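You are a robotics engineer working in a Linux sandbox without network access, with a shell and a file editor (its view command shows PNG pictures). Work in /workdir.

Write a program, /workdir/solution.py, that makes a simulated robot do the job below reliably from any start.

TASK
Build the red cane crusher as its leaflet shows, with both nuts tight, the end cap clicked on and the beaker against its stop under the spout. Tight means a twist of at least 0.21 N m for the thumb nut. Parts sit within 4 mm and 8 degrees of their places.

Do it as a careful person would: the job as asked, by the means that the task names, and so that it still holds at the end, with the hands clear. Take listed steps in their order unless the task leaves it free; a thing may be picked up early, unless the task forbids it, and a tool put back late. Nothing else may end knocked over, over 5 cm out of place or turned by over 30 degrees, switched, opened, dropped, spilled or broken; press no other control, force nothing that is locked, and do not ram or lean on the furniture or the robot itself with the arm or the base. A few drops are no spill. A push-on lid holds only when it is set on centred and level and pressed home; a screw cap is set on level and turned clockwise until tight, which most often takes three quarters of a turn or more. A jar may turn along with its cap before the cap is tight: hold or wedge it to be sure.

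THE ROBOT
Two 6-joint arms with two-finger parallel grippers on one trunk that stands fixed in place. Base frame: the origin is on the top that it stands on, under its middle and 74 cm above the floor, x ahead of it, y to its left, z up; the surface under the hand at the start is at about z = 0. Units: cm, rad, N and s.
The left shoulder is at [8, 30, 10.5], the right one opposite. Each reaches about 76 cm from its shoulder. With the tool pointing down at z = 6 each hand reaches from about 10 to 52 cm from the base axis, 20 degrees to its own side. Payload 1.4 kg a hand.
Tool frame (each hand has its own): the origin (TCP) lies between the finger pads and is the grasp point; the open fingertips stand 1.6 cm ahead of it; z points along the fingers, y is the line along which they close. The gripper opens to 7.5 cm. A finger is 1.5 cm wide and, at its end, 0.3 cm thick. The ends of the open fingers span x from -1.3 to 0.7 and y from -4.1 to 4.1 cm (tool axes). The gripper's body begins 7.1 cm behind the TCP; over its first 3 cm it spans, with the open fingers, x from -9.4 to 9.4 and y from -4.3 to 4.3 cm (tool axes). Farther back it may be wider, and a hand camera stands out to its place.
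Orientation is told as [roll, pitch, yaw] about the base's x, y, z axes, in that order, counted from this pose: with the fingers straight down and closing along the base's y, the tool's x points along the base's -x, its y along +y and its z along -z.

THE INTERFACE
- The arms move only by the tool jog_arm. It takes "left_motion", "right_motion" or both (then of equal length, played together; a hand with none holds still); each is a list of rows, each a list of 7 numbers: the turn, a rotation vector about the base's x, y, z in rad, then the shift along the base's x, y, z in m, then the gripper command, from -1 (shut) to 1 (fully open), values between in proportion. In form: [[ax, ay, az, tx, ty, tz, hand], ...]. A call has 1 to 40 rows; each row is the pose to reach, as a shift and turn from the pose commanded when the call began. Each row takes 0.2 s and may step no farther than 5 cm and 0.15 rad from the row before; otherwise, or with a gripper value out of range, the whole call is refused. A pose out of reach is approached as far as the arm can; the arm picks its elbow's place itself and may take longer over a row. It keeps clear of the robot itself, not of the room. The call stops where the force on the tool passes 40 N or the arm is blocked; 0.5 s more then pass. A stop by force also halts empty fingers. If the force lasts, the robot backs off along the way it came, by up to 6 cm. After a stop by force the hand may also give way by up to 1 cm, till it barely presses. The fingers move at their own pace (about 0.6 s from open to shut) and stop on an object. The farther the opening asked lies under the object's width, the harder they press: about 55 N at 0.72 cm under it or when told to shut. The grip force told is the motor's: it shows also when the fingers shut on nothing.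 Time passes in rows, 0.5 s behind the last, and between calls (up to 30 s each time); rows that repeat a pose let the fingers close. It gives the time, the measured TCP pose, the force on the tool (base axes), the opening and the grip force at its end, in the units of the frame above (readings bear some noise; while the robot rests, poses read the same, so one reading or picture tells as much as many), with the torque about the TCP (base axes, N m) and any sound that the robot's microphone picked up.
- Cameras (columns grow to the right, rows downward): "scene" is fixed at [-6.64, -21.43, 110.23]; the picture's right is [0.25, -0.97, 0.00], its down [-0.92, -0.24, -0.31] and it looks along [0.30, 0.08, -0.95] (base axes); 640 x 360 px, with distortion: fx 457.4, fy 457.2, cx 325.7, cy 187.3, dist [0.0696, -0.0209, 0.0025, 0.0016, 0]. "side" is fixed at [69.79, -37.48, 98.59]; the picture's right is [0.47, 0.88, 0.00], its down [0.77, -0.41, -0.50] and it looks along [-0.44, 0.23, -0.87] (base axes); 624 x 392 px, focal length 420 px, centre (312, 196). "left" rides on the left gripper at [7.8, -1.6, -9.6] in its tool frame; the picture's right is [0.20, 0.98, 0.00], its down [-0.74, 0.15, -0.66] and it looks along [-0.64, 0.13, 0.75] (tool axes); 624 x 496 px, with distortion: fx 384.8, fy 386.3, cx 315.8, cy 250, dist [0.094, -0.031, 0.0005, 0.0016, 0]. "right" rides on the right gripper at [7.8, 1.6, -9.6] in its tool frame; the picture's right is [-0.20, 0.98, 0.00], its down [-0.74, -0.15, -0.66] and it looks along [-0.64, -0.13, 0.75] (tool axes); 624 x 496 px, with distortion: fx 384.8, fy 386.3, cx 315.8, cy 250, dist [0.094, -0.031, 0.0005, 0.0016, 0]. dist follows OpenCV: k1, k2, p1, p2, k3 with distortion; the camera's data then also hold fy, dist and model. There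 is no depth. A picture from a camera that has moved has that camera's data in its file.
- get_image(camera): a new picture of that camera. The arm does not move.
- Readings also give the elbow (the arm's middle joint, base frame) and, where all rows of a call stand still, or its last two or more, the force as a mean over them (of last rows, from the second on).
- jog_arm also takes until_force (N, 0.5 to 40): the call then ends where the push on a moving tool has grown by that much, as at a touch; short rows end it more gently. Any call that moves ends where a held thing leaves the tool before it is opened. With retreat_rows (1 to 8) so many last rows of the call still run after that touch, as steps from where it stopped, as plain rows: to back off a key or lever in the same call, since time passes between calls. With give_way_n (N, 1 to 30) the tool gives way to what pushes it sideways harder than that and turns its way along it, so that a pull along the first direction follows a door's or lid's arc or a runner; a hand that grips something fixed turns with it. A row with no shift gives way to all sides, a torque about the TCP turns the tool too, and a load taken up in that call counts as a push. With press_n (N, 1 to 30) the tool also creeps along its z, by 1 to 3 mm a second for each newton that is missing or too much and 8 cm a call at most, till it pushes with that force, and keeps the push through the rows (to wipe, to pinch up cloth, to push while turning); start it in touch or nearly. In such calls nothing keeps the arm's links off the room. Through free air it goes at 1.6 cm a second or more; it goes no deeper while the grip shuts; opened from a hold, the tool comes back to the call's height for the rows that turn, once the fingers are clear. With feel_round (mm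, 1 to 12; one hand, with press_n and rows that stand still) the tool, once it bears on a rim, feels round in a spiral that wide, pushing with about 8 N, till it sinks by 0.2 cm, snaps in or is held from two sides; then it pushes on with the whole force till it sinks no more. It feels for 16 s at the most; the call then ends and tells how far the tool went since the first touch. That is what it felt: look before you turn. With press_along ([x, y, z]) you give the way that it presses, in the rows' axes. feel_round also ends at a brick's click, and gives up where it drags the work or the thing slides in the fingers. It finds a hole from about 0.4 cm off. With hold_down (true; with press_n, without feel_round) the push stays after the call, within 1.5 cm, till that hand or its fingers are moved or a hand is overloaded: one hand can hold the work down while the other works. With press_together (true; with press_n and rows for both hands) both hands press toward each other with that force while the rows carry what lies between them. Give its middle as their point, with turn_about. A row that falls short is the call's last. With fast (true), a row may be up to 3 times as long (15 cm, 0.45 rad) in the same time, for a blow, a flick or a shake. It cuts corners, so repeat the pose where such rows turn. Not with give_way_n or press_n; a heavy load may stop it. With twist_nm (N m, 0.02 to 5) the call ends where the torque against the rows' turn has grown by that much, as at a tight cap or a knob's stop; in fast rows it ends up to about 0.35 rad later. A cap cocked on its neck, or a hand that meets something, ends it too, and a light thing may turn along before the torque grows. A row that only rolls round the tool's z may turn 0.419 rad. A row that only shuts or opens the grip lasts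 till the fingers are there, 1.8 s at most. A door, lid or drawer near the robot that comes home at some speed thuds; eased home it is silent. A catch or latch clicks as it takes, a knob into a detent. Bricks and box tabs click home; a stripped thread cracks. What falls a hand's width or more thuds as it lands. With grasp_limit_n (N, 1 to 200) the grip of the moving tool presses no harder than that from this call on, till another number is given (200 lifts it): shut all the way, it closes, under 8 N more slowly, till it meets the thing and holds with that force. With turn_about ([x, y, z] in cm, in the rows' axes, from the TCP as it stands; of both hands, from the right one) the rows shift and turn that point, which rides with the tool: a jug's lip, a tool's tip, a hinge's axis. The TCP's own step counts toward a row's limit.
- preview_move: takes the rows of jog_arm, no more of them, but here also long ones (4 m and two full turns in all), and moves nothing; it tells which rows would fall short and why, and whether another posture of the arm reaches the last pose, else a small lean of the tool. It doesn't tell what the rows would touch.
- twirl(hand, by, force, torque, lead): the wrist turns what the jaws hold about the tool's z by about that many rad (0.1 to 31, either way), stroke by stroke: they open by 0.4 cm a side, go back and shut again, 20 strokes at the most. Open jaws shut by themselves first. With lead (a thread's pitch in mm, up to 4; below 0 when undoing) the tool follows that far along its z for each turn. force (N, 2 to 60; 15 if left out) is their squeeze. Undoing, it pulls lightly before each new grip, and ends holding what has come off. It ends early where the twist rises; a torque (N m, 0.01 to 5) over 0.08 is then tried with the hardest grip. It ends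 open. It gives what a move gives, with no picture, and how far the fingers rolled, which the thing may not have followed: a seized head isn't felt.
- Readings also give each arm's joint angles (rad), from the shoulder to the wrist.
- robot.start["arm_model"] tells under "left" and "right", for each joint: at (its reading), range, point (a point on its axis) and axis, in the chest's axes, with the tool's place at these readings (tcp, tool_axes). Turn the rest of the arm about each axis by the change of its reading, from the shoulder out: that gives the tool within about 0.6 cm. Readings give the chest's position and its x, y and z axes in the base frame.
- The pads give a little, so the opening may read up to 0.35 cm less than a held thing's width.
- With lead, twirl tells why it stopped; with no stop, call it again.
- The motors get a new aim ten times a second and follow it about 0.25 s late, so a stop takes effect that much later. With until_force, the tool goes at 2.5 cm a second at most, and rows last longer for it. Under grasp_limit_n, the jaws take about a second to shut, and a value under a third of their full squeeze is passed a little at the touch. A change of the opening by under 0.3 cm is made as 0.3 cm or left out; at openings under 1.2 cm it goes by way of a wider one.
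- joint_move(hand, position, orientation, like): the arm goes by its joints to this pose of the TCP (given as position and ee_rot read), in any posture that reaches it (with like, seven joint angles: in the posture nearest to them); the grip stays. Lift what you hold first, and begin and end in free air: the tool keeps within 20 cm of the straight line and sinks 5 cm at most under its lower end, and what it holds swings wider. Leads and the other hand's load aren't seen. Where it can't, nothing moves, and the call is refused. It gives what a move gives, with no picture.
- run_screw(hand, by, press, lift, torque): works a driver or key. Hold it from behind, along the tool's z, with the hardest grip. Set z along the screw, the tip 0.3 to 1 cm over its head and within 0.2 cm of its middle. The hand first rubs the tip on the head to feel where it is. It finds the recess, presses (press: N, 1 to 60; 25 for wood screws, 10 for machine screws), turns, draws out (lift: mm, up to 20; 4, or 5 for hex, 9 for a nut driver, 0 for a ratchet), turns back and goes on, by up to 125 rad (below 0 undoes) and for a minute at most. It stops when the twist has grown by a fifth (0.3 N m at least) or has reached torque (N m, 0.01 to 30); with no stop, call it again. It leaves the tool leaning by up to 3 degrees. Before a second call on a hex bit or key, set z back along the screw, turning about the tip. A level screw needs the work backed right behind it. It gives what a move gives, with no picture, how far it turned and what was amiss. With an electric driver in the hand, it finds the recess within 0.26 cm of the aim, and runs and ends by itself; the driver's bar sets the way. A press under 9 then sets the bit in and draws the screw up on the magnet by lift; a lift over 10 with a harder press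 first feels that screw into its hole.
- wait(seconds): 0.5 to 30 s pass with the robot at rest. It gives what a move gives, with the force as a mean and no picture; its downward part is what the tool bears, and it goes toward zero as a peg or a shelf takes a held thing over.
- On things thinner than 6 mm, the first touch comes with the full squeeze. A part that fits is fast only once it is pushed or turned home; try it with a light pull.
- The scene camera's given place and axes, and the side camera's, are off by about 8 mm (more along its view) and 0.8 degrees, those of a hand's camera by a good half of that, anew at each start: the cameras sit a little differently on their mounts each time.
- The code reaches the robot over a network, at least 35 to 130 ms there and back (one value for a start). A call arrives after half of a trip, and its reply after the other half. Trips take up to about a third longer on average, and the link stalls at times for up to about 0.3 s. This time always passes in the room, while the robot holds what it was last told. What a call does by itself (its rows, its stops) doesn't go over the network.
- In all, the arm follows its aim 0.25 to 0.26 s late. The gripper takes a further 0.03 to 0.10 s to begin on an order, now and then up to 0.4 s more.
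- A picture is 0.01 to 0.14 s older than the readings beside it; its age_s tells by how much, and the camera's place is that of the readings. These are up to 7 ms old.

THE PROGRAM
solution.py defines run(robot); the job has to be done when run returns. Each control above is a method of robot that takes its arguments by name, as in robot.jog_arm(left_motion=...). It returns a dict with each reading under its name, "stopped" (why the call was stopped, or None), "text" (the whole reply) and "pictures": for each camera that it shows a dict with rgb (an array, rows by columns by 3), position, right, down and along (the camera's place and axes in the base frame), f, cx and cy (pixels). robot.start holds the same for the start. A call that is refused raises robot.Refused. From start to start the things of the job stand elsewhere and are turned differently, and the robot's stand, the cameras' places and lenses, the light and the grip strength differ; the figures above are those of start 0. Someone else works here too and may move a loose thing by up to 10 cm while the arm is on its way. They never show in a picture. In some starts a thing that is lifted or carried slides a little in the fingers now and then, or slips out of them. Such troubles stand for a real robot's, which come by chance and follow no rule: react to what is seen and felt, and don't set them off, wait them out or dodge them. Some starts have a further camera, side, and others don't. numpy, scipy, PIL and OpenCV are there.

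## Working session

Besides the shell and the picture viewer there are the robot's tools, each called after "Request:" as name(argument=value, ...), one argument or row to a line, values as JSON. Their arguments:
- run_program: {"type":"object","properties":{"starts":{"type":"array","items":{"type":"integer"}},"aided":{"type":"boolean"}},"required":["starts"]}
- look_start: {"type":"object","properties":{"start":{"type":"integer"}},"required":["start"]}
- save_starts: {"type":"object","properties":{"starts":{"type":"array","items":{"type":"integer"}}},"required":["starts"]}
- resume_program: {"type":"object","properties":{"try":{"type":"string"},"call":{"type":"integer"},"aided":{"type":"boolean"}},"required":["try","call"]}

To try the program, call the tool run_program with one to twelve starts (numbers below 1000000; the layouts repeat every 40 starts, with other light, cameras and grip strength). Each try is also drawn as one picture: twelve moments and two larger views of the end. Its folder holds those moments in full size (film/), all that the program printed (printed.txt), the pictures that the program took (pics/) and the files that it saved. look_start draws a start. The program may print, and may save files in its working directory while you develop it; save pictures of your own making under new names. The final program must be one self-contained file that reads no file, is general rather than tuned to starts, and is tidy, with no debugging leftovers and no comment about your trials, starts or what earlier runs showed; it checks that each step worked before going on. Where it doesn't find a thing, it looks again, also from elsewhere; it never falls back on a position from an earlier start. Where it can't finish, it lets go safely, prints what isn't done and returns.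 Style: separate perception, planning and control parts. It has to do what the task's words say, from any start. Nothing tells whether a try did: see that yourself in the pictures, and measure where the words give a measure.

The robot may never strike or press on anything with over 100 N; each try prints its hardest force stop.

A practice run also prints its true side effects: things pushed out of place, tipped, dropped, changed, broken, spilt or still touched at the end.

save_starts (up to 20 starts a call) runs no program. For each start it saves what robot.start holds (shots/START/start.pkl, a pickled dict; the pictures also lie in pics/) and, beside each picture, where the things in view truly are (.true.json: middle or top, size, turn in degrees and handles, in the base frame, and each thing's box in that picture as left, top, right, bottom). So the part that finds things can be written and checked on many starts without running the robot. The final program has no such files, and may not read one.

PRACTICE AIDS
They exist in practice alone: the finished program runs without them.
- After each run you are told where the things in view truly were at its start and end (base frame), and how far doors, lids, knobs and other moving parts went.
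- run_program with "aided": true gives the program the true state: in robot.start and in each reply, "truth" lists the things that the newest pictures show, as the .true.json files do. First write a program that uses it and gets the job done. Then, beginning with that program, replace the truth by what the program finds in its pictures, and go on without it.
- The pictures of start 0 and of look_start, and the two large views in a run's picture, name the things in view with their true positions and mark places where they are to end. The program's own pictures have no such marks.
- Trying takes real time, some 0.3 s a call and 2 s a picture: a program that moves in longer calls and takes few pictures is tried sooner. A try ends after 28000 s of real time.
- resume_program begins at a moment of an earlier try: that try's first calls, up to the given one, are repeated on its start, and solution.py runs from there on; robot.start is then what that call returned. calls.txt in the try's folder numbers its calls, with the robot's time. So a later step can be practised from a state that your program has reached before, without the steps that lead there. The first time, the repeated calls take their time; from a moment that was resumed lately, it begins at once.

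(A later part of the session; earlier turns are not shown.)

```bash
cd /workdir; ls runs/022_start3/*.jpg | tail -12 | tr '\n' ' '; grep -n -B2 "^VERIFY" runs/022_start3/log.txt | tail -16 | cut -c1-170; python3 - <<'EOF'
import cv2,glob,re,numpy as np
L=open('/workdir/runs/022_start3/log.txt').read().split('\n')
v=[L[i-1].strip() for i,l in enumerate(L) if l.startswith('VERIFY')][-3:]
ims=[cv2.resize(cv2.imread(glob.glob(f'/workdir/runs/022_start3/{x}_*.jpg')[0]),(800,400)) for x in v]
cv2.imwrite('/workdir/tmp/a.png',np.vstack(ims))
EOF
```

```text
runs/022_start3/v003_gea.jpg runs/022_start3/v004_gea.jpg runs/022_start3/v005_gea.jpg runs/022_start3/v006_gea.jpg runs/022_start3/v007_gea.jpg runs/022_start3/v008_gea.jpg runs/022_start3/v009_gea.jpg runs/022_start3/v010_cra.jpg runs/022_start3/v011_cra.jpg runs/022_start3/v012_end.jpg runs/022_start3/v013_end.jpg runs/022_start3/v014_bea.jpg --
41-measure basl 0.24/19 basr 0.64/116 bias [ 0.02 -0.08  0.1  -0.03 -0.04 -0.17] [ 0.03  0.02  0.05  0.12  0.06 -0.03]
42-  v005
43:VERIFY gear 0.68 377.97 [-0.06 -0.16 -0.44 -0.    0.03  0.17]
--
72-measure basl 0.66/106 basr -0.28/1 bias [ 0.27  0.33  0.03 -0.05 -0.05  0.01] [ 0.02 -0.07 -0.11  0.05  0.16 -0.01]
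73-  v009
74:VERIFY gear 0.06 360.41 [ 0.16  0.32 -0.13 -0.05  0.08  0.09]
--
99-measure basl 0.35/18 basr 0.66/90 bias [-0.34 -0.1  -0.19  0.09  0.03 -0.07] [ 0.27 -1.33  0.14 -0.18  0.01 -0.28]
100-  v011
101:VERIFY crank 0.27 288.22 [-1.94  2.84  0.98 -0.01  0.1  -0.24]
--
156-measure basl 0.15/15 basr 0.49/74 bias [ 0.08 -0.09 -0.67 -0.14 -0.23  0.01] [-0.01  0.16 -0.13  0.14 -0.01  0.11]
157-  v013
158:VERIFY end cap 0.17 90.07 [-0.08 -0.56 -0.    0.13  0.05 -0.12]
```

View /workdir/tmp/a.png

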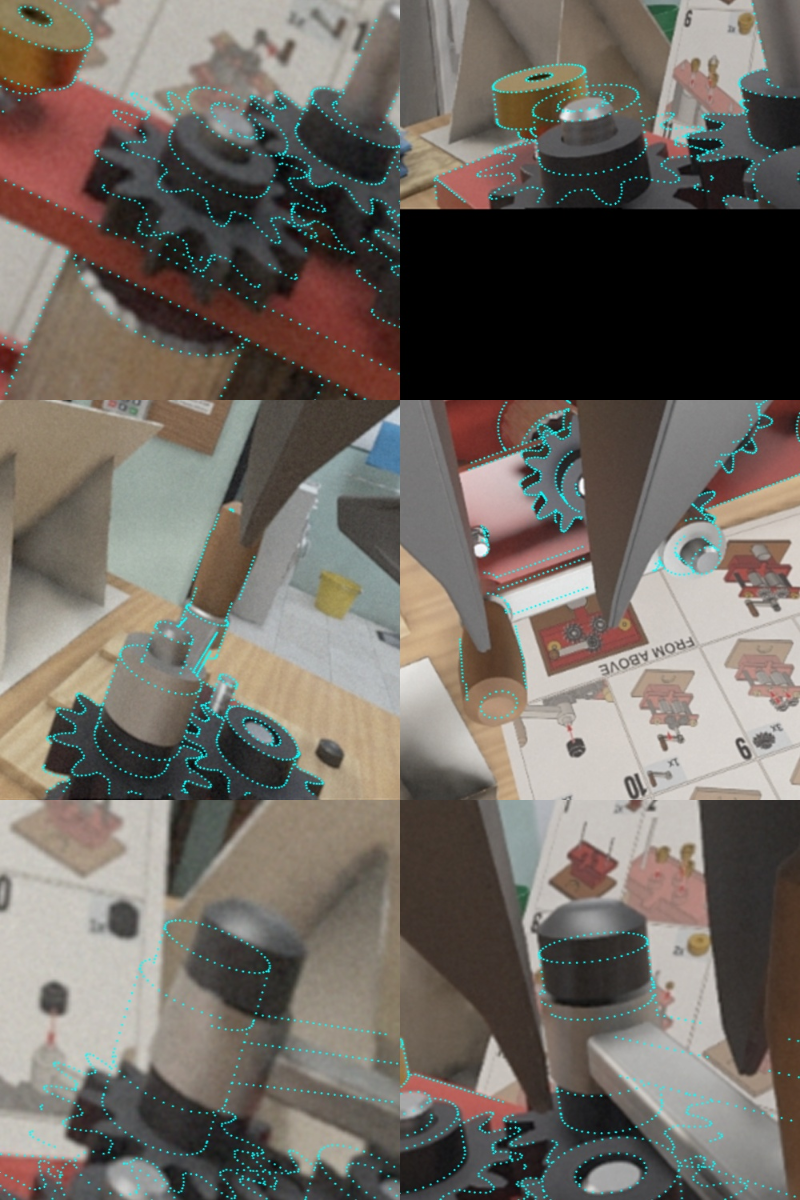

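```bash
cd /workdir; cat > tmp/p.py <<'EOF'
import sys;sys.path.insert(0,'dev')
from sub import *
# ---- sight
sub('d_sight','''        self.rows, self.share = rows[seen], seen.sum() / max(whole, 1)
        self.stride = stride
''','''        self.rows, self.share = rows[seen], seen.sum() / max(whole, 1)
        self.rows[:, 9] *= stride

    def take_in(self, others):
        """Adds the edges of outlines whose frames ride on this one's."""
        self.rows = np.concatenate([self.rows] + [Shape.placed(other.rows, other.frame.at) for other in others])
        return self
''')
sub('d_sight','self.rows[:, 9] * self.stride / 4','self.rows[:, 9] / 4')
sub('e_calib','-len(outline.rows) / outline.stride * outline.share','-outline.lay()[3].sum() * outline.share')
sub('c_shape','_placed','placed',0)
# ---- driver
sub('i_drive','''        self.wish = {hand: self.joints(hand) for hand in HANDS}
''','''        self.wish = {hand: self.joints(hand) for hand in HANDS}
        self.sounds = []
''')
sub('i_drive','''            reply = self.robot.jog_arm(**{f"{hand}_motion": rows.tolist()}, **options)
            self.readings = {**self.readings, **reply}
''','''            try:
                reply = self.robot.jog_arm(**{f"{hand}_motion": rows.tolist()}, **options)
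            except self.robot.Refused as refusal:
                raise Trouble(f"a move of the {hand} arm was refused ({refusal})") from refusal
            self.readings = {**self.readings, **reply}
            self.sounds += [reply["heard"]] if reply.get("heard") else []
''')
sub('i_drive','''        postures = np.array(postures)
''','''        postures = np.array(postures)
        if np.isnan(postures).any():
            raise Trouble(f"the {hand} arm cannot reach there")
''')
# ---- arm / plan
sub('b_arm','''        self.axes = np.array([-self.side * Z, Y, Y, Y, -self.side * X, -self.side * Z])
''','''        self.axes = np.array([-self.side * Z, Y, Y, Y, -self.side * X, -self.side * Z])
        self.failed_in = []
''')
sub('h_plan','''               + 1.5 * blind)
''','''               + 1.5 * blind + sum(4 * np.exp(-(travel_between(q[-1], bad) / 0.4) ** 2) for bad in space.arm.failed_in))
''')
sub('h_plan','''    hand: str
    grip: Grip
    hold: np.ndarray
    rest: tuple = None
''','''    part: Part
    hand: str
    grip: Grip
    hold: np.ndarray
    rest: tuple = None
    effort: float = 0.0
''')
between('h_plan','        log("plan"','    def _rests','''        log("plan", self.kind.name, round(take[best], 1), round(onward[best], 1))
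        return self._leg(taking, best, rests[via[best]], take[best] + onward[best])

    def _leg(self, taking, best, rest, effort):
        """The leg that begins with the hold at an index of the merged efforts."""
        for (hand, grip), efforts in taking.items():
            if best < (efforts.size if self.kind.fold == 1 else len(efforts)):
                index = np.unravel_index(best, efforts.shape) if self.kind.fold == 1 else (best, efforts[best].argmin())
                hold = inverse(self.part.frame.world()) @ self.start @ holds_for(self.kind, grip)[0][index]
                return Leg(self.part, hand, grip, hold, rest, effort)
            best -= efforts.size if self.kind.fold == 1 else len(efforts)

''')
sub('h_plan','''        start = levelled(self.kind, self.part.frame.world())
        taking = self.efforts(start, (0 * Z, 2.5 * Z))''','''        taking = self.efforts(self.start, (0 * Z, 2.5 * Z))''')
sub('h_plan','self._merged(self.strains(start))','self._merged(self.strains(self.start))')
sub('h_plan','''        self.solids = scene.solids([part])
''','''        self.solids, self.start = scene.solids([part]), levelled(part.kind, part.frame.world())
''')
sub('h_plan','def _rests(self)','def rests(self)');sub('h_plan','*self._rests()','*self.rests()')
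EOF
python3 tmp/p.py; grep -n "stride" src/*.py
```

```text
src/d_sight.py:149:        stride = max(1, int(2.5 * norm(eye - shape.middle) / picture.focal[0] / shape.pitch))
src/d_sight.py:150:        rows = rows[::stride]
src/d_sight.py:157:        self.rows[:, 9] *= stride
src/d_sight.py:182:        windows = np.lib.stride_tricks.sliding_window_view(self.picture.ridges(), (span, span), (0, 1))
```

```bash
cd /workdir; cat > tmp/p.py <<'EOF'
import sys;sys.path.insert(0,'dev')
from sub import *
s=open('src/k_work.py').read()
i=s.index('def find_in_hand');j=s.index('class Worker')
open('src/k_work.py','w').write(s[j:])
open('src/g_track.py','w').write('''# ======================================================================================================================
# Perception: following the work
# ======================================================================================================================

'''+s[i:j])
sub('g_track','if other_fit > fit + 0.1:','if other_fit > max(fit + 0.1, 0.5):')
between('g_track','def find_crusher',None,'''def find_crusher(scene, pictures, held=None):
    """Settles the cameras, the crusher with its parts and a held part on pictures. Tells for each part how well it
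    agrees with them, and how much of its edges they show; for the base, it tells that of the whole crusher."""
    scene.base.frame.cov = doubt(np.array([0.02, 0.02, 0.3]) * DEG, (0.1, 0.1, 0.01))
    crusher, loose = [scene.base] + [part for part in scene.parts if part.seat], [held] if held else []
    priors = {each.frame: each.frame.at for each in pictures + crusher + loose}
    for picture in pictures:
        picture.frame.cov = doubt(0.5 * DEG, 0.2)

    def outlines_of(thing):
        screens = scene.screens([thing]) + [s for part in loose if part is not thing for s in part.screens()]
        return [Outline(picture, thing.kind.shape, thing.frame, screens) for picture in pictures]

    whole = [base.take_in(parts) for base, *parts in zip(*map(outlines_of, crusher))]
    settle(whole + sum(map(outlines_of, loose), []), priors, (14, 5), keep=False)
    outlines = {thing: outlines_of(thing) for thing in crusher + loose}
    settle(sum(outlines.values(), []), priors, (5, 3, 3, 2.5, 2, 1.6), keep=False)
    found = {thing: agreement(each) for thing, each in outlines.items()}
    found[scene.base] = agreement(sum((outlines[thing] for thing in crusher), []))
    log("measure", *[f"{p.hand[0]} %.2f/%d" % agreement([outlines[t][k] for t in crusher]) for k, p in enumerate(pictures)], *[f"held {o.picture.hand[0]} %.2f/%d" % agreement([o]) for t in loose for o in outlines[t]], "bias", *[step_between(priors[p.frame], p.frame.at) * [57, 57, 57, 1, 1, 1] for p in pictures])
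    snap(sum(outlines.values(), []), (crusher + loose)[-1])
    return found


def find_turn(scene, part, pictures):
    """Finds how far a seated part is turned about its axis."""
    screens = scene.screens([part])

    def evidence(turn):
        frame = Frame(pose(part.seat.place) @ spin(turn), None, scene.base.frame)
        found = [Outline(picture, part.kind.shape, frame, screens).scores(3) for picture in pictures]
        return sum(scores.max() - 0.25 * weight for scores, weight in found)

    part.frame.at = pose(part.seat.place) @ spin(max(np.arange(-180, 180, 2) * DEG, key=evidence))


def find_in_seat(scene, part, pictures):
    """The pose, in the base's frame, in which pictures show a part in or before its seat; None if they do not."""
    shape, base, screens = part.kind.shape, scene.base.frame, scene.screens([part])
    for other, (fit, weight) in find_crusher(scene, pictures).items():
        if other.kind is CRANK and fit < 0.45 and weight > 30:
            find_turn(scene, other, pictures)
            find_crusher(scene, pictures)
    for picture in pictures:
        picture.frame.cov = doubt(0.05 * DEG, 0.02)
    shifts = np.outer(np.arange(-0.3, 1.8, 0.05), base.at[:3, :3] @ part.seat.out)
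    start = seek(shape, part.frame.world(), pictures, shifts, screens)[1]
    weight, fit, frame = refine(shape, start, pictures, screens, doubt(3 * DEG, 0.2), (3, 3, 2.5, 2))
    at = inverse(base.at) @ frame.at
    log("VERIFY", part.kind.name, fit, weight, at[:3, 3] - part.seat.place, at[:2, 2] / DEG, yaw_of(at) / DEG)
    return at if fit > 0.42 and weight > 20 else None


def sits_well(seat, at):
    """Whether a part in a pose, told in the base's frame, sits in a seat."""
    along, across = seat.offset(at)
    return along < 0.33 and across < 0.33 and at[2, 2] > np.cos(6.5 * DEG)


def find_base_again(scene, pictures):
    """Finds the base, if it was moved, in pictures from high up."""
    starts, level = [scene.base.frame.at], doubt([1e-4, 1e-4, 0.1], [2, 2, 0.01])
    with contextlib.suppress(Trouble):
        starts.append(find_base(pictures))
    found = [refine(BASE.shape, start, pictures, scene.screens([scene.base] * 1), level, (20, 20, 10, 5, 3, 3, 3, 2.5, 2))
             for start in starts]
    _, fit, frame = max(found, key=lambda each: each[1])
    log("BASE", [each[1] for each in found], step_between(scene.base.frame.at, frame.at) * [57, 57, 57, 1, 1, 1])
    if fit > 0.35:
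        scene.base.frame.at = frame.at


''')
sub('g_track','scene.screens([scene.base] * 1)','()')
sub('c_shape','''    out: tuple = (0, 0, 1)
''','''    out: tuple = (0, 0, 1)

    def offset(self, at):
        """How far a part's pose lies before the seat, and how far beside its way."""
        offset = at[:3, 3] - self.place
        return offset @ self.out, norm(np.cross(offset, self.out))
''')
# ---- planning
sub('h_plan','''@dataclass
class Leg:''','''def way_off(scene, part):
    """The shift that frees a part from where it lies, be that under something or in the way into a seat."""
    base, at = scene.base.frame.at, part.frame.world()
    for seat in SEATS:
        along, across = seat.offset(inverse(base) @ at)
        if seat.kind is part.kind and across < 0.7 and -0.5 < along < seat.gates[0]:
            return base[:3, :3] @ seat.out * (seat.gates[0] + 0.8 - along)
    shifts = np.r_[[0 * Z, 2.5 * Z], 2.5 * heading(np.arange(12) * np.pi / 6) + 1.2 * Z]
    middles = carry(at, part.kind.balls[:, :3]) + shifts[:, None]
    gaps = np.min([solid.distance(middles) - part.kind.balls[:, 3] for solid in scene.walls()], (0, 2))
    return shifts[1 if gaps[1] > min(gaps[0] - 0.1, 0.3) else 1 + gaps[1:].argmax()]


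@dataclass
class Leg:''')
sub('h_plan','self.efforts(self.start, (0 * Z, 2.5 * Z))','self.efforts(self.start, (0 * Z, way_off(self.scene, self.part)))')
between('h_plan','    def rests(self)','def standing','''    def turning_leg(self, poses):
        """The leg in whose hold the part is best taken through poses."""
        each = [self.efforts(at, [0 * Z]) for at in poses]
        taking = {key: sum(efforts[key] for efforts in each) for key in self.spaces}
        if np.isinf(self._merged(taking)).all():
            raise Trouble(f"no hand can turn the {self.kind.name}")
        return self._leg(taking, self._merged(taking).argmin(), None, 0.0)

    def _rests(self):
        """The part's rests on the table, each with the efforts to let it go there and to take it up again."""
        for let_go, lying in rests_for(self.scene, self.part):
            falls = not np.allclose(let_go, lying)
            put = self._merged(self.efforts(let_go, [0.1 * Z]))
            take = self._merged(self.efforts(lying, [0.1 * Z])) if falls else put
            take = np.where(self._merged(self.strains(lying)) > MOST_STRAIN, np.inf, take)
            yield (let_go, lying), put + 0.3 + 0.5 * falls + 0.3 * (lying[2, 2] < 0.99), take + 0.3


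def rests_for(scene, part):
    """Poses in which a part may be let go on the table, each with the pose in which it then lies."""
    kind, tall = part.kind, standing(scene.solids([part]) + TRUNK)
    axis = X if kind.fold == 1 else Y
    for spot in free_spots(scene, tall, kind.shape.size if kind.fold == 1 else 2.5):
        for tilts, angle in itertools.product(kind.puts, np.arange(8) * np.pi / 4):
            if tilts[0] or not angle or kind.fold == 1:
                rest = [kind.resting(rot_about(Z, angle) @ rot_about(axis, tilt * DEG), spot, spot[2] + 0.05) for tilt in tilts]
                if min(solid.distance(carry(rest[0], kind.corners)).min() for solid in tall) > 1.5:
                    yield rest


''')
sub('h_plan','*self.rests()','*self._rests()')
# ---- hands
sub('j_hands','''        self.unseen, self.floor = [block((43, 90), (-100, 100), (0, 27.5))], 19.0
''','''        self.unseen, self.floor = [block((43, 90), (-100, 100), (0, 27.5))], 19.0
        self.last_seen = None

    def holds(self, hand):
        """Whether there is something between the fingers."""
        drive = self.drive
        return drive.readings[f"{hand}_grip_force"] > 4 and drive.opening(hand) > drive.asked[hand] + 0.08

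    def forget(self, part):
        """Takes a part off the scene, to be sought round where it was."""
        self.scene.parts.remove(part)
        self.last_seen = part.kind, part.middle()
''')
sub('j_hands','(0.3 if kind is BEAKER else 1.0)','(0.45 if kind is BEAKER else 1.0)')
sub('j_hands','''            drive.fingers(hand, min(grip.width + 1.0, FULL_OPENING))
            raise''','''            drive.fingers(hand, min(max(grip.width, drive.opening(hand)) + 1.0, FULL_OPENING))
            if not part.seat:
                self.forget(part)
            raise''')
sub('j_scout','''        space, lens, pictures = self.space(hand), self.drive.lenses[hand], []
''','''        if hand in self.held:
            return []
        space, lens, pictures = self.space(hand), self.drive.lenses[hand], []
''')
sub('j_scout','''    def table(self):''','''    def retrieve(self, needed):
        """Seeks a lost part where it was last known and round there; a kind that is needed, all over the table."""
        scene, pictures = self.scene, []
        if self.last_seen:
            (kind, (x, y, _)), self.last_seen = self.last_seen, None
            self.examine([(kind.signs[0], np.r_[x, y, scene.ground(np.r_[x, y, 0]) + 1.2])], pictures)
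            if kind in scene.missing():
                self.search((max(x - 15, 0), x + 15), (y - 15, y + 15), pictures, True)
            if kind in scene.missing():
                self.search(*self.table(), pictures, True)
        elif not scene.loose(needed):
            self.search(*self.table(), pictures, True)

    def view(self, thing, distances, count=2):
        """Fresh pictures of a thing, by the nearer hand if it is free."""
        middle, pictures = thing.middle(), []
        points = middle + 1.15 * (carry(thing.frame.world(), thing.kind.corners[::3]) - middle)
        for hand in sorted(HANDS, key=lambda each: -SIDE[each] * middle[1]):
            if len(pictures) < count and hand not in self.held:
                self.park(OTHER[hand])
                pictures += self.look(hand, (points, count, distances, ()), tries=150)
        return pictures

    def check_base(self):
        """Looks whether the base stands where it did, and finds it if it does not."""
        base, before = self.scene.base, self.scene.base.frame.at
        pictures = self.view(base, (30, 45))
        if pictures and find_crusher(self.scene, pictures)[base][0] < 0.42:
            base.frame.at = before
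            find_base_again(self.scene, self.view(base, (38, 52), 5))

    def table(self):''')
sub('f_find','''    def missing(self):''','''    def loose(self, kind):
        return [part for part in self.parts if part.kind is kind and not part.seat]

    def missing(self):''')
# ---- worker
between('k_work','    def pick(self','class Fitting','''    def take(self, leg):
        """Shuts a hand on a part in a leg's hold."""
        part, hand, drive = leg.part, leg.hand, self.drive
        grasp = part.frame.world() @ leg.hold
        self.tried = hand, self.arms[hand].joints_for(grasp)
        opening, back = self.approach(hand, part, leg.grip, grasp)
        self.go(hand, self.arms[hand].joints_for(shifted(grasp, back)), opening)
        for share, span in ((0.3, 1.0), (0.0, 0.3)):
            before = part.frame.world()
            if self.sighted(part, drive.picture(hand), span) < 0.45 and not part.seat:
                self.withdraw(hand)
                self.forget(part)
                raise Trouble(f"the {part.kind.name} is not where it was")
            grasp = follows(part.kind, before, part.frame.world(), leg.grip.point) @ grasp
            drive.reach(hand, shifted(grasp, share * back))
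        log("at grasp", step_between(drive.tool(hand), grasp)[3:])
        self.close_on(hand, part, leg.grip)

    def pick(self, leg):
        shift = way_off(self.scene, leg.part)
        self.take(leg)
        self.drive.load[leg.hand] = leg.part.kind.mass
        self.drive.reach(leg.hand, shifted(self.drive.tool(leg.hand), shift))

    def check_hold(self, hand, least=0.3):
        """Finds the held part's pose in the fingers; returns the picture that told it."""
        part = self.held[hand]
        if not self.holds(hand):
            raise Trouble(f"the {part.kind.name} has slipped from the fingers")
        picture = self.drive.picture(hand)
        if find_in_hand(part, picture, self.arms[hand].mount()) < least:
            raise Trouble(f"the {part.kind.name} has shifted in the fingers")
        return picture

    def put(self, hand, rests):
        """Sets the held part down on the table, in the first of the rests that the hand can take it to."""
        drive, arm, kind = self.drive, self.arms[hand], self.held[hand].kind
        self.check_hold(hand, -1.0)
        turns = np.zeros(1) if kind.fold == 1 else np.arange(72) * np.pi / 36
        for let_go, lying in rests:
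            with contextlib.suppress(Trouble):
                at = best_pose(arm, self.scene.solids(), self.in_tool(hand), drive.opening(hand), let_go @ spin(turns),
                               (0.1 * Z, 2.5 * Z))
                break
        else:
            raise Trouble(f"no place to set the {kind.name} down")
        tool = at @ inverse(self.in_tool(hand))
        self.tried = hand, arm.joints_for(tool)
        self.go(hand, arm.joints_for(shifted(tool, 2.5 * Z)))
        drive.reach(hand, shifted(tool, -0.25 * Z), 3.0)
        log("put", step_between(tool, drive.tool(hand))[3:])
        part = self.let_go(hand, 0.5)
        drive.play(hand, [drive.wish[hand]] * 4)
        part.frame.at = lying @ inverse(let_go) @ at if kind.fold == 1 else lying
        self.withdraw(hand)
        if not np.allclose(let_go, lying):
            self.forget(part)


''')
sub('k_work','''        if fit > 0.5:
            part.frame = frame''','''        if fit > 0.45:
            part.frame = frame''')
sub('k_work','''    """Takes parts up and fits them, guided by the hands' cameras."""
''','''    """Takes parts up and sets them down, guided by the hands' cameras. `tried` is the hand that last set about such a
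    thing, with its posture."""
    tried = None
''')
sub('k_work','''        waiting = np.array([self.posture''','''        worker.tried = hand, self.posture(seat.gates[0])
        waiting = np.array([self.posture''')
sub('k_work','''        found = find_crusher(self.scene, pictures, part)
''','''        if find_crusher(self.scene, pictures, part)[base][0] < 0.3:
            raise Trouble("the crusher is not where it was")
''')
between('k_work','    def insert(self):','class Screwing','''    def insert(self):
        """Brings the part into its seat and lets it go. If it does not go in, it is drawn back."""
        worker, seat = self.worker, self.seat
        self.arrive()
        self.drive.sounds.clear()
        try:
            for gate in seat.gates:
                self.enter(gate)
            self.slide(seat.drop - 0.25)
            if seat.kind is CAP:
                self.press()
        except Trouble as trouble:
            log("  in fitting:", trouble)
            if worker.holds(self.hand):
                self.drive.push[self.hand] = np.zeros(3)
                self.drive.reach(self.hand, shifted(self.seated, (seat.gates[0] + 0.8) * self.out), 3.5)
                raise
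        worker.let_go(self.hand).sit(seat, self.scene.base)
        worker.withdraw(self.hand)

    def press(self):
        """Pushes the part home, harder and harder, till it snaps."""
        drive, hand = self.drive, self.hand
        for force in range(6, 52, 3):
            if {"snap", "click"} & {*drive.sounds}:
                return
            drive.push[hand] = -force * self.out
            drive.play(hand, [self.posture(0.0)] * 3)
            log("press", force, *self.offset(), drive.readings[hand + "_ft_force"], drive.sounds)
        raise Trouble(f"the {self.seat.kind.name} does not snap on")


''')
sub('f_find','''    def middle(self):
        return carry(self.frame.world(), self.kind.shape.middle)
''','''    def middle(self):
        return carry(self.frame.world(), self.kind.shape.middle)

    def sit(self, seat, base, spread=1.0):
        """Makes the part ride in a seat of the base, turned about its axis as it is."""
        at = pose(seat.place) @ spin(yaw_of(inverse(base.frame.at) @ self.frame.world()))
        cov = doubt(np.array([2 * spread, 2 * spread, 3]) * DEG, np.array([0.15, 0.15, 0.3]) * spread)
        self.frame, self.seat = Frame(at, cov, base.frame), seat

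    def loosen(self, at):
        self.frame, self.seat = Frame(at, doubt(3 * DEG, 0.2)), None
''')
sub('j_hands','''        part.frame = Frame(at, doubt(3 * DEG, 0.2))
''','''        part.loosen(at)
''')
sub('k_work','''        raise Trouble("the thumb nut does not run down its stud")''','''        if height > THREAD - 0.15:
            self.nut.loosen(self.nut.frame.world())
        raise Trouble("the thumb nut does not run down its stud")''')
sub('k_work','''        worker.make_room(self.hand, self.arm.joints_for(self.tools))
''','''        worker.tried = self.hand, self.arm.joints_for(grasp)
        worker.make_room(self.hand, self.arm.joints_for(self.tools))
''')
open('src/l_build.py','w').write('''

# ======================================================================================================================
# Control: the job
# ======================================================================================================================

class Builder(Worker):
    """Works through the leaflet's steps, checks each, and sets right what goes wrong."""

    def __init__(self, robot):
        super().__init__(robot)
        self.done, self.rest, self.misses = 0, None, 0

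    def build(self):
        self.survey()
        for seat in SEATS:
            self.persist(seat)
            self.done += 1

    def persist(self, seat, tries=10):
        for left in reversed(range(tries)):
            try:
                self.fill(seat)
                if seat.kind is NUT:
                    Screwing(self, self.scene.fitted(seat)).tighten()
                if seat.kind is CAP:
                    self.align_crank()
                break
            except Trouble as trouble:
                log("TROUBLE", trouble)
                if not left:
                    raise
                self.recover()
        for arm in self.arms.values():
            arm.failed_in.clear()

    def fill(self, seat):
        """Gets a part into a seat, by way of the table where no one hold will do."""
        for _ in range(7):
            if self.scene.fitted(seat):
                return
            if not self.held:
                self.retrieve(seat.kind)
                leg = plan_leg(self.arms, self.scene, seat)
                log("LEG", SEATS.index(seat), leg.part.kind.name, leg.hand, leg.part.middle(), np.arctan2(-leg.hold[2, 0], -leg.hold[2, 2]) / DEG, leg.grip.point, leg.rest is not None, leg.effort)
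                self.rest, self.misses = leg.rest, 0
                self.pick(leg)
            (hand, part), = self.held.items()
            if self.misses > 1:
                self.put(hand, rests_for(self.scene, part))
            elif self.rest:
                self.put(hand, [self.rest])
            else:
                Fitting(self, hand, seat).insert()
                self.confirm(part)
        raise Trouble(f"the {seat.kind.name} does not get to its seat")

    def confirm(self, part):
        """Checks that a part sits in its seat. If it does not, it counts as loose or as lost."""
        scene, seat = self.scene, part.seat
        at = find_in_seat(scene, part, [self.drive.picture(hand) for hand in HANDS])
        if at is None or not sits_well(seat, at):
            self.check_base()
            part.sit(seat, scene.base)
            at = find_in_seat(scene, part, self.view(part, (17, 28), 3))
        if at is None:
            self.forget(part)
            raise Trouble(f"the {part.kind.name} is not to be seen in its seat")
        part.loosen(scene.base.frame.at @ at)
        if not sits_well(seat, at):
            raise Trouble(f"the {part.kind.name} does not sit well")
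        part.sit(seat, scene.base, 0.25)

    def align_crank(self):
        """Turns the crank back if it no longer points as the leaflet shows."""
        scene, crank = self.scene, next(part for part in self.scene.parts if part.kind is CRANK)
        for _ in range(4):
            at, seat = find_in_seat(scene, crank, self.view(crank, (22, 34))), crank.seat
            if at is not None and abs(yaw_of(at)) < 4 * DEG:
                return
            if at is not None:
                turn = np.clip(-yaw_of(at), -0.8, 0.8)
                turns = turn_about(carry(scene.base.frame.at, seat.place), rot_about(Z, np.linspace(0, turn, 20)))
                leg = Handling(self.arms, scene, crank).turning_leg(turns[[0, 10, -1]] @ crank.frame.world())
                self.take(leg)
                try:
                    self.drive.play(leg.hand, self.arms[leg.hand].joints_for(turns @ self.drive.tool(leg.hand)))
                finally:
                    self.let_go(leg.hand).sit(seat, scene.base, 0.25)
                self.withdraw(leg.hand)
        raise Trouble("the crank does not point as the leaflet shows")

    def recover(self):
        """Takes stock after a step that failed."""
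        if self.tried:
            self.arms[self.tried[0]].failed_in.append(self.tried[1])
        self.tried, self.misses, self.floor = None, self.misses + 1, 0.0
        with contextlib.suppress(Trouble):
            for hand in HANDS:
                if hand in self.held and not self.holds(hand):
                    self.forget(self.let_go(hand))
                self.withdraw(hand)
            self.check_base()

    def leave(self):
        """Sets down what is held and takes the hands clear."""
        for hand in HANDS:
            with contextlib.suppress(Trouble):
                if hand in self.held:
                    self.put(hand, rests_for(self.scene, self.held[hand]))
            with contextlib.suppress(Trouble):
                self.park(hand)


def run(robot):
    builder = Builder(robot)
    try:
        builder.build()
    except Trouble as trouble:
        print(f"Stopped: {trouble}. Not done:", ", ".join(seat.kind.name for seat in SEATS[builder.done:]))
    builder.leave()
''')
sub('h_plan','def rests_for(','''def plan_leg(arms, scene, seat):
    """The first leg of the easiest way to fill a seat."""
    legs, trouble = [], Trouble(f"no {seat.kind.name} is to be found")
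    for part in sorted(scene.loose(seat.kind), key=lambda each: norm(each.middle() - scene.base.middle()) - 99 * each.frame.at[2, 2]):
        if not any(leg.effort < 4.5 for leg in legs):
            try:
                legs.append(Handling(arms, scene, part).first_leg(seat))
            except Trouble as latest:
                trouble = latest
    if not legs:
        raise trouble
    return min(legs, key=lambda leg: leg.effort)


def rests_for(''')
EOF
python3 tmp/p.py
cat > dev/fake.py <<'EOF'
"""offline planner harness: perfect robot, perfect perception"""
exec(open('/workdir/dev/lib.py').read())
import traceback
LOGS=[]
def log(*a): LOGS.append(' '.join(str(np.round(x,2) if isinstance(x,(np.ndarray,float)) else x) for x in a))
LENS=dict(rgb=np.zeros((496,624,3),np.uint8),f=384.8,fy=386.3,cx=315.8,cy=250,dist=[.094,-.031,0,0,0])
class FakeDriver(Driver):
    def __init__(s,robot):
        s.arms={h:Arm(h) for h in HANDS};s.lenses={h:LENS for h in HANDS};s.wish={h:PARK.copy() for h in HANDS};s.asked=dict.fromkeys(HANDS,7.5);s.load=dict.fromkeys(HANDS,0.);s.push={h:np.zeros(3) for h in HANDS};s.sounds=[];s.rows=0;s.calls=0;s.pics=0;s.width={}
        s.readings={f'{h}_{k}':v for h in HANDS for k,v in dict(grip_force=50,ft_force=np.zeros(3),moment=np.zeros(3)).items()}
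    def joints(s,h): return s.wish[h]
    def read(s,h): return s.arms[h].read_joints(s.wish[h])
    def opening(s,h): return max(s.asked[h],s.width.get(h,0))
    def picture(s,h): s.pics+=1;return Picture(LENS,h,s.read(h),Frame(s.tool(h)@s.arms[h].mount(),None),[s.balls(e) for e in HANDS])
    def play(s,h,postures,openings=None,**k):
        if np.isnan(np.array(postures)).any(): raise Trouble('nan')
        s.wish[h]=np.array(postures[-1]);s.rows+=len(postures);s.calls+=1
        if openings is not None:
            s.asked[h]=float(np.ravel(openings)[-1])
            if s.asked[h]>s.width.get(h,0): s.width.pop(h,None)
        if s.push[h].any(): s.sounds.append('snap')
Driver=FakeDriver
def find_in_hand(part,picture,mount): part.frame.parent=picture.frame;return 1.
def find_crusher(scene,pictures,held=None): return {t:(1.,100) for t in [scene.base,held]+scene.parts}
def find_in_seat(scene,part,pictures): return part.frame.at
class Fake(Builder):
    def survey(s): pass
    def sighted(s,*a): return 1.
    def close_on(s,h,part,grip): s.drive.width[h]=grip.width-.1;Builder.close_on(s,h,part,grip)
    def forget(s,part): pass
    def retrieve(s,k): pass
    def check_base(s): pass
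Screwing.sight=lambda s:0.
def _t(s): s.arrive();s.nut.frame.at=pose((*s.nut.seat.place[:2],PLATE_TOP))
Screwing.tighten=_t
def scene_file(s):
    f=sorted(glob.glob(f'/workdir/runs/0[2-9][0-9]_start{s}/scene.pkl'))
    return f[-1] if f and (not '/023_' in f[-1] or not os.path.exists(f'/workdir/tmp/scene{s}.pkl')) else f'/workdir/tmp/scene{s}.pkl'
def fake(s):
    d=pickle.load(open(f'/workdir/tmp/G{s}.pkl','rb'));W=Fake(None);W.scene=unpack_scene(d);W.unseen=[];W.floor=0.
    for h in HANDS: W.arms[h].values=d['values'][h].copy()
    return W
def force(W,seat):
    W.held.clear();W.drive.width.clear();W.drive.asked=dict.fromkeys(HANDS,7.5);W.drive.wish={h:PARK.copy() for h in HANDS}
    if not W.scene.fitted(seat):
        L=W.scene.loose(seat.kind)
        if sum(p.kind is seat.kind for p in W.scene.parts)<COUNTS[seat.kind]: L=[Part(seat.kind,None)];W.scene.parts+=L
        L[0].frame=Frame(W.scene.base.frame.at,None);L[0].sit(seat,W.scene.base)
def trial(s):
    W=fake(s);t=time.time();out=[];LOGS.clear()
    for k,seat in enumerate(SEATS):
        n=len(LOGS)
        try: W.persist(seat,4)
        except Trouble as e: out.append(f'FAIL {k}:{e}');force(W,seat)
        except Exception: out.append(traceback.format_exc()[-600:]);force(W,seat)
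        else:
            T=[l[8:] for l in LOGS[n:] if l.startswith('TROUBLE')]
            if T: out.append(f'{k}:{T}')
    open(f'/workdir/tmp/fake{s}.log','w').write('\n'.join(LOGS))
    print(s,'legs',sum(l.startswith('LEG') for l in LOGS),'sim %.0f cpu %.0f'%(W.drive.rows*.2+W.drive.calls*.6,time.time()-t),*out,flush=True);return W
if __name__=='__main__' and sys.argv[0].endswith('fake.py'):
    for s in sys.argv[1:]: trial(int(s))
EOF
cat > tmp/mkG.py <<'EOF'
exec(open('/workdir/dev/fake.py').read())
# scenes for the harness: listed parts are replaced by the truth where the found one is wrong
for s in range(40):
    f=scene_file(s)
    if not os.path.exists(f): continue
    d=pickle.load(open(f,'rb'));S=unpack_scene(d);G=gauge(s,S.base.frame.at);note=[]
    TT=[t for t in truth(s) if t['name'] in TN]
    for kind in (SHORT_ROLL,LONG_ROLL,SLEEVE):
        T=[t for t in TT if TN[t['name']] is kind];F=[p for p in S.parts if p.kind is kind]
        for t in T:
            c=carry(G,t['centre']);near=[p for p in F if norm(p.middle()-c)<.9]
            if near: F.remove(near[0])
            else:
                if 'axes' not in t and t['tilt']>5: note.append(('?',t))
                else: S.parts.append(Part(kind,Frame(pose(c-kind.shape.middle),None)));note.append('+'+kind.name)
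        for p in F: S.parts.remove(p);note.append('-'+kind.name)
    d['parts']=[(p.kind.name,p.frame.at) for p in S.parts];pickle.dump(d,open(f'/workdir/tmp/G{s}.pkl','wb'))
    c=[p.middle().round() for p in S.parts if p.kind is CRANK]
    if note or S.missing() or c[0][0]>44: print(s,f[9:24],note,[k.name for k in S.missing()],c)
EOF
python3 tmp/mkG.py
```

```text
1 runs/023_start1 [] [] [array([47.,  5.,  4.])]
3 tmp/scene3.pkl [] ['thumb nut'] [array([ 26., -13.,   3.])]
4 runs/024_start4 ['+sleeve', '-sleeve'] [] [array([ 34., -36.,   4.])]
5 runs/023_start5 [] [] [array([56., 15.,  3.])]
6 runs/023_start6 ['+sleeve', '-sleeve'] [] [array([33., -1.,  5.])]
8 tmp/scene8.pkl [] ['crank'] []
9 runs/024_start9 ['+short roll', '-short roll'] [] [array([35., -1.,  4.])]
10 runs/023_start1 ['+sleeve', '-sleeve'] [] [array([51., 37.,  2.])]
11 runs/023_start1 [] ['bush'] [array([ 31., -30.,   4.])]
15 tmp/scene15.pkl [] ['gear', 'crank', 'end cap'] []
16 runs/024_start1 [('?', {'name': 'short roll', 'centre': [29.5, 8.5, 3.3], 'size': [4.3, 4.3, 11.3], 'yaw': -83.0, 'tilt': 90, 'foot_top_z': [0.3, 6.3]}), '-short roll'] ['short roll'] [array([ 35., -47.,   4.])]
17 runs/025_start1 ['+long roll', '-long roll'] [] [array([ 35., -40.,   4.])]
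18 runs/024_start1 [('?', {'name': 'short roll', 'centre': [54.1, 22.8, 2.4], 'size': [4.3, 4.3, 11.3], 'yaw': -86.0, 'tilt': 90, 'foot_top_z': [-0.1, 4.9]}), '-short roll'] ['short roll'] [array([ 29., -38.,   5.])]
22 runs/025_start2 ['+long roll', '-long roll'] [] [array([31., 16.,  1.])]
23 tmp/scene23.pkl ['-short roll', ('?', {'name': 'long roll', 'centre': [7.1, 57.3, 2.2], 'size': [4.3, 4.3, 14.4], 'yaw': -93.0, 'tilt': 90, 'foot_top_z': [-0.8, 5.1]})] ['long roll'] [array([ 34., -13.,   5.])]
24 runs/025_start2 [('?', {'name': 'short roll', 'centre': [33.9, 0.5, 2.1], 'size': [4.3, 4.3, 11.3], 'yaw': 0.0, 'tilt': 90, 'foot_top_z': [-0.6, 4.8]}), '-short roll'] ['short roll'] [array([ 33., -34.,   4.])]
30 tmp/scene30.pkl ['-short roll'] ['thumb nut'] [array([ 32., -22.,   4.])]
34 tmp/scene34.pkl [] ['thumb nut'] [array([ 32., -32.,   4.])]
```

```bash
cd /workdir; python3 - <<'EOF'
exec(open('/workdir/dev/fake.py').read().split("if __name__")[0])
for s in (27,24,14,17,2,12,0,16,34,19):
    S=unpack_scene(pickle.load(open(scene_file(s),'rb')))
    for t in truth(s):
        if 'roll' in t['name'] and t['tilt']>45:
            p=min([p for p in S.parts if p.kind in ROLLS],key=lambda p:norm(p.middle()-t['centre']));print(s,t['name'],t['yaw'],t['tilt'],round(np.arctan2(p.frame.at[1,2],p.frame.at[0,2])/DEG))
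EOF
```

```text
27 long roll 179.0 88 -91
24 long roll 1.0 90 -89
24 short roll 0.0 90 89
14 short roll 163.0 90 73
17 short roll -99.0 90 171
2 long roll -87.0 90 -177
12 long roll 13.0 90 -77
0 short roll -5.0 90 -95
16 short roll -83.0 90 -173
16 short roll 125.0 98 -144
34 long roll 33.0 90 122
34 short roll -159.0 104 120
19 long roll -168.0 94 -82
```

```bash
cd /workdir; python3 - <<'EOF'
s=open('/workdir/tmp/mkG.py').read()
s=s.replace("""note.append(('?',t))""","""A=rot_about(Z,(t['yaw']-90)*DEG)@rot_about(Y,np.pi/2);S.parts.append(Part(kind,Frame(pose(c-A@kind.shape.middle,A),None)))""")
s=s.replace("""    d['parts']=""","""    S.parts=[p for p in S.parts if p.kind is not CRANK or p.middle()[0]<44]
    d['parts']=""").replace("c[0][0]>44","0").replace("if note or S.missing() or 0:","if 0:")
open('/workdir/tmp/mkG.py','w').write(s)
EOF
python3 tmp/mkG.py; ls tmp/G*.pkl | wc -l; time python3 dev/fake.py 13
```

```text
31
13 legs 21 sim 682 cpu 45 FAIL 8:no way to bring the top plate to its seat
real	0m45.666s
user	0m38.485s
sys	0m7.001s
```

```bash
cd /workdir; cat > fk.sh <<'EOF'
#!/bin/bash
# fk.sh [starts] : offline planner harness on two cores
cd /workdir; L=${@:-$(ls tmp/G*.pkl | tr -dc '0-9\n' | sort -n)}
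echo $L | tr ' ' '\n' | MALLOC_TRIM_THRESHOLD_=300000000 MALLOC_MMAP_THRESHOLD_=300000000 xargs -P2 -n1 python3 dev/fake.py 2>&1 | sort -n | cut -c1-330
EOF
chmod +x fk.sh; time ./fk.sh > tmp/fk1.txt; cat tmp/fk1.txt
```

```text
Still running in the background as job /tmp/bash_jobs.1000/89889ce98c5b (pid 2434).
```

```bash
cd /workdir; cat tmp/fk1.txt
```

```text
0 legs 19 sim 676 cpu 60 0:['no free way for the right arm', 'no free way for the right arm'] FAIL 5:no hand can take the short roll up FAIL 8:no way to bring the top plate to its seat FAIL 13:no hand can take the thumb nut up
1 legs 19 sim 656 cpu 42 FAIL 17:no crank is to be found
2 legs 21 sim 718 cpu 38 7:['the right hand cannot bring the part there as it holds it', 'the right hand cannot bring the part there as it holds it'] FAIL 8:no way to bring the top plate to its seat
3 legs 19 sim 669 cpu 40 FAIL 11:no hand can take the bush up FAIL 13:no thumb nut is to be found
4 legs 18 sim 620 cpu 37 FAIL 5:no hand can take the short roll up FAIL 8:no way to bring the top plate to its seat
5 legs 20 sim 706 cpu 43 FAIL 17:no crank is to be found
6 legs 22 sim 679 cpu 52 FAIL 8:no way to bring the top plate to its seat
7 legs 20 sim 675 cpu 41 FAIL 8:no way to bring the top plate to its seat 10:['the left hand cannot bring the part there as it holds it', 'the left hand cannot bring the part there as it holds it']
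8 legs 18 sim 635 cpu 44 FAIL 5:no hand can take the short roll up FAIL 17:no crank is to be found
9 legs 20 sim 646 cpu 55 FAIL 8:no way to bring the top plate to its seat
10 legs 19 sim 602 cpu 36 FAIL 8:no way to bring the top plate to its seat FAIL 17:no crank is to be found
11 legs 17 sim 632 cpu 50 FAIL 8:no way to bring the top plate to its seat FAIL 11:no bush is to be found FAIL 19:no hand can take the beaker there
12 legs 19 sim 668 cpu 60 FAIL 8:no way to bring the top plate to its seat FAIL 19:no hand can take the beaker there
13 legs 21 sim 682 cpu 44 FAIL 8:no way to bring the top plate to its seat
14 legs 24 sim 824 cpu 67 6:['no free way for the left arm', 'no free way for the left arm']
15 legs 16 sim 546 cpu 35 FAIL 8:no way to bring the top plate to its seat FAIL 11:no hand can take the bush up FAIL 16:no gear is to be found FAIL 17:no crank is to be found FAIL 18:no end cap is to be found
16 legs 20 sim 678 cpu 50 FAIL 5:no hand can take the short roll up FAIL 8:no way to bring the top plate to its seat
17 legs 21 sim 698 cpu 46 FAIL 8:no way to bring the top plate to its seat
18 legs 18 sim 643 cpu 46 2:['no free way for the right arm'] FAIL 5:no hand can take the short roll up FAIL 8:no way to bring the top plate to its seat
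19 legs 20 sim 676 cpu 42 FAIL 8:no hand can take the top plate up
20 legs 19 sim 680 cpu 45 FAIL 13:no hand can take the thumb nut up
21 legs 21 sim 731 cpu 67 FAIL 11:no hand can take the bush up
22 legs 21 sim 701 cpu 67 FAIL 8:no way to bring the top plate to its seat FAIL 17:no hand can take the crank up
23 legs 21 sim 666 cpu 52 7:['no free way for the left arm'] FAIL 8:no way to bring the top plate to its seat
24 legs 21 sim 678 cpu 63 FAIL 5:no hand can take the short roll up
25 legs 22 sim 752 cpu 54
26 legs 20 sim 684 cpu 42 FAIL 8:no way to bring the top plate to its seat
27 legs 19 sim 657 cpu 35 FAIL 8:no way to bring the top plate to its seat
30 legs 19 sim 656 cpu 41 FAIL 13:no thumb nut is to be found FAIL 18:no hand can take the end cap up
34 legs 20 sim 703 cpu 59 11:['no free way for the right arm'] FAIL 13:no thumb nut is to be found
37 legs 22 sim 768 cpu 45 7:['the right hand cannot bring the part there as it holds it', 'the right hand cannot bring the part there as it holds it'] FAIL 8:no way to bring the top plate to its seat
```

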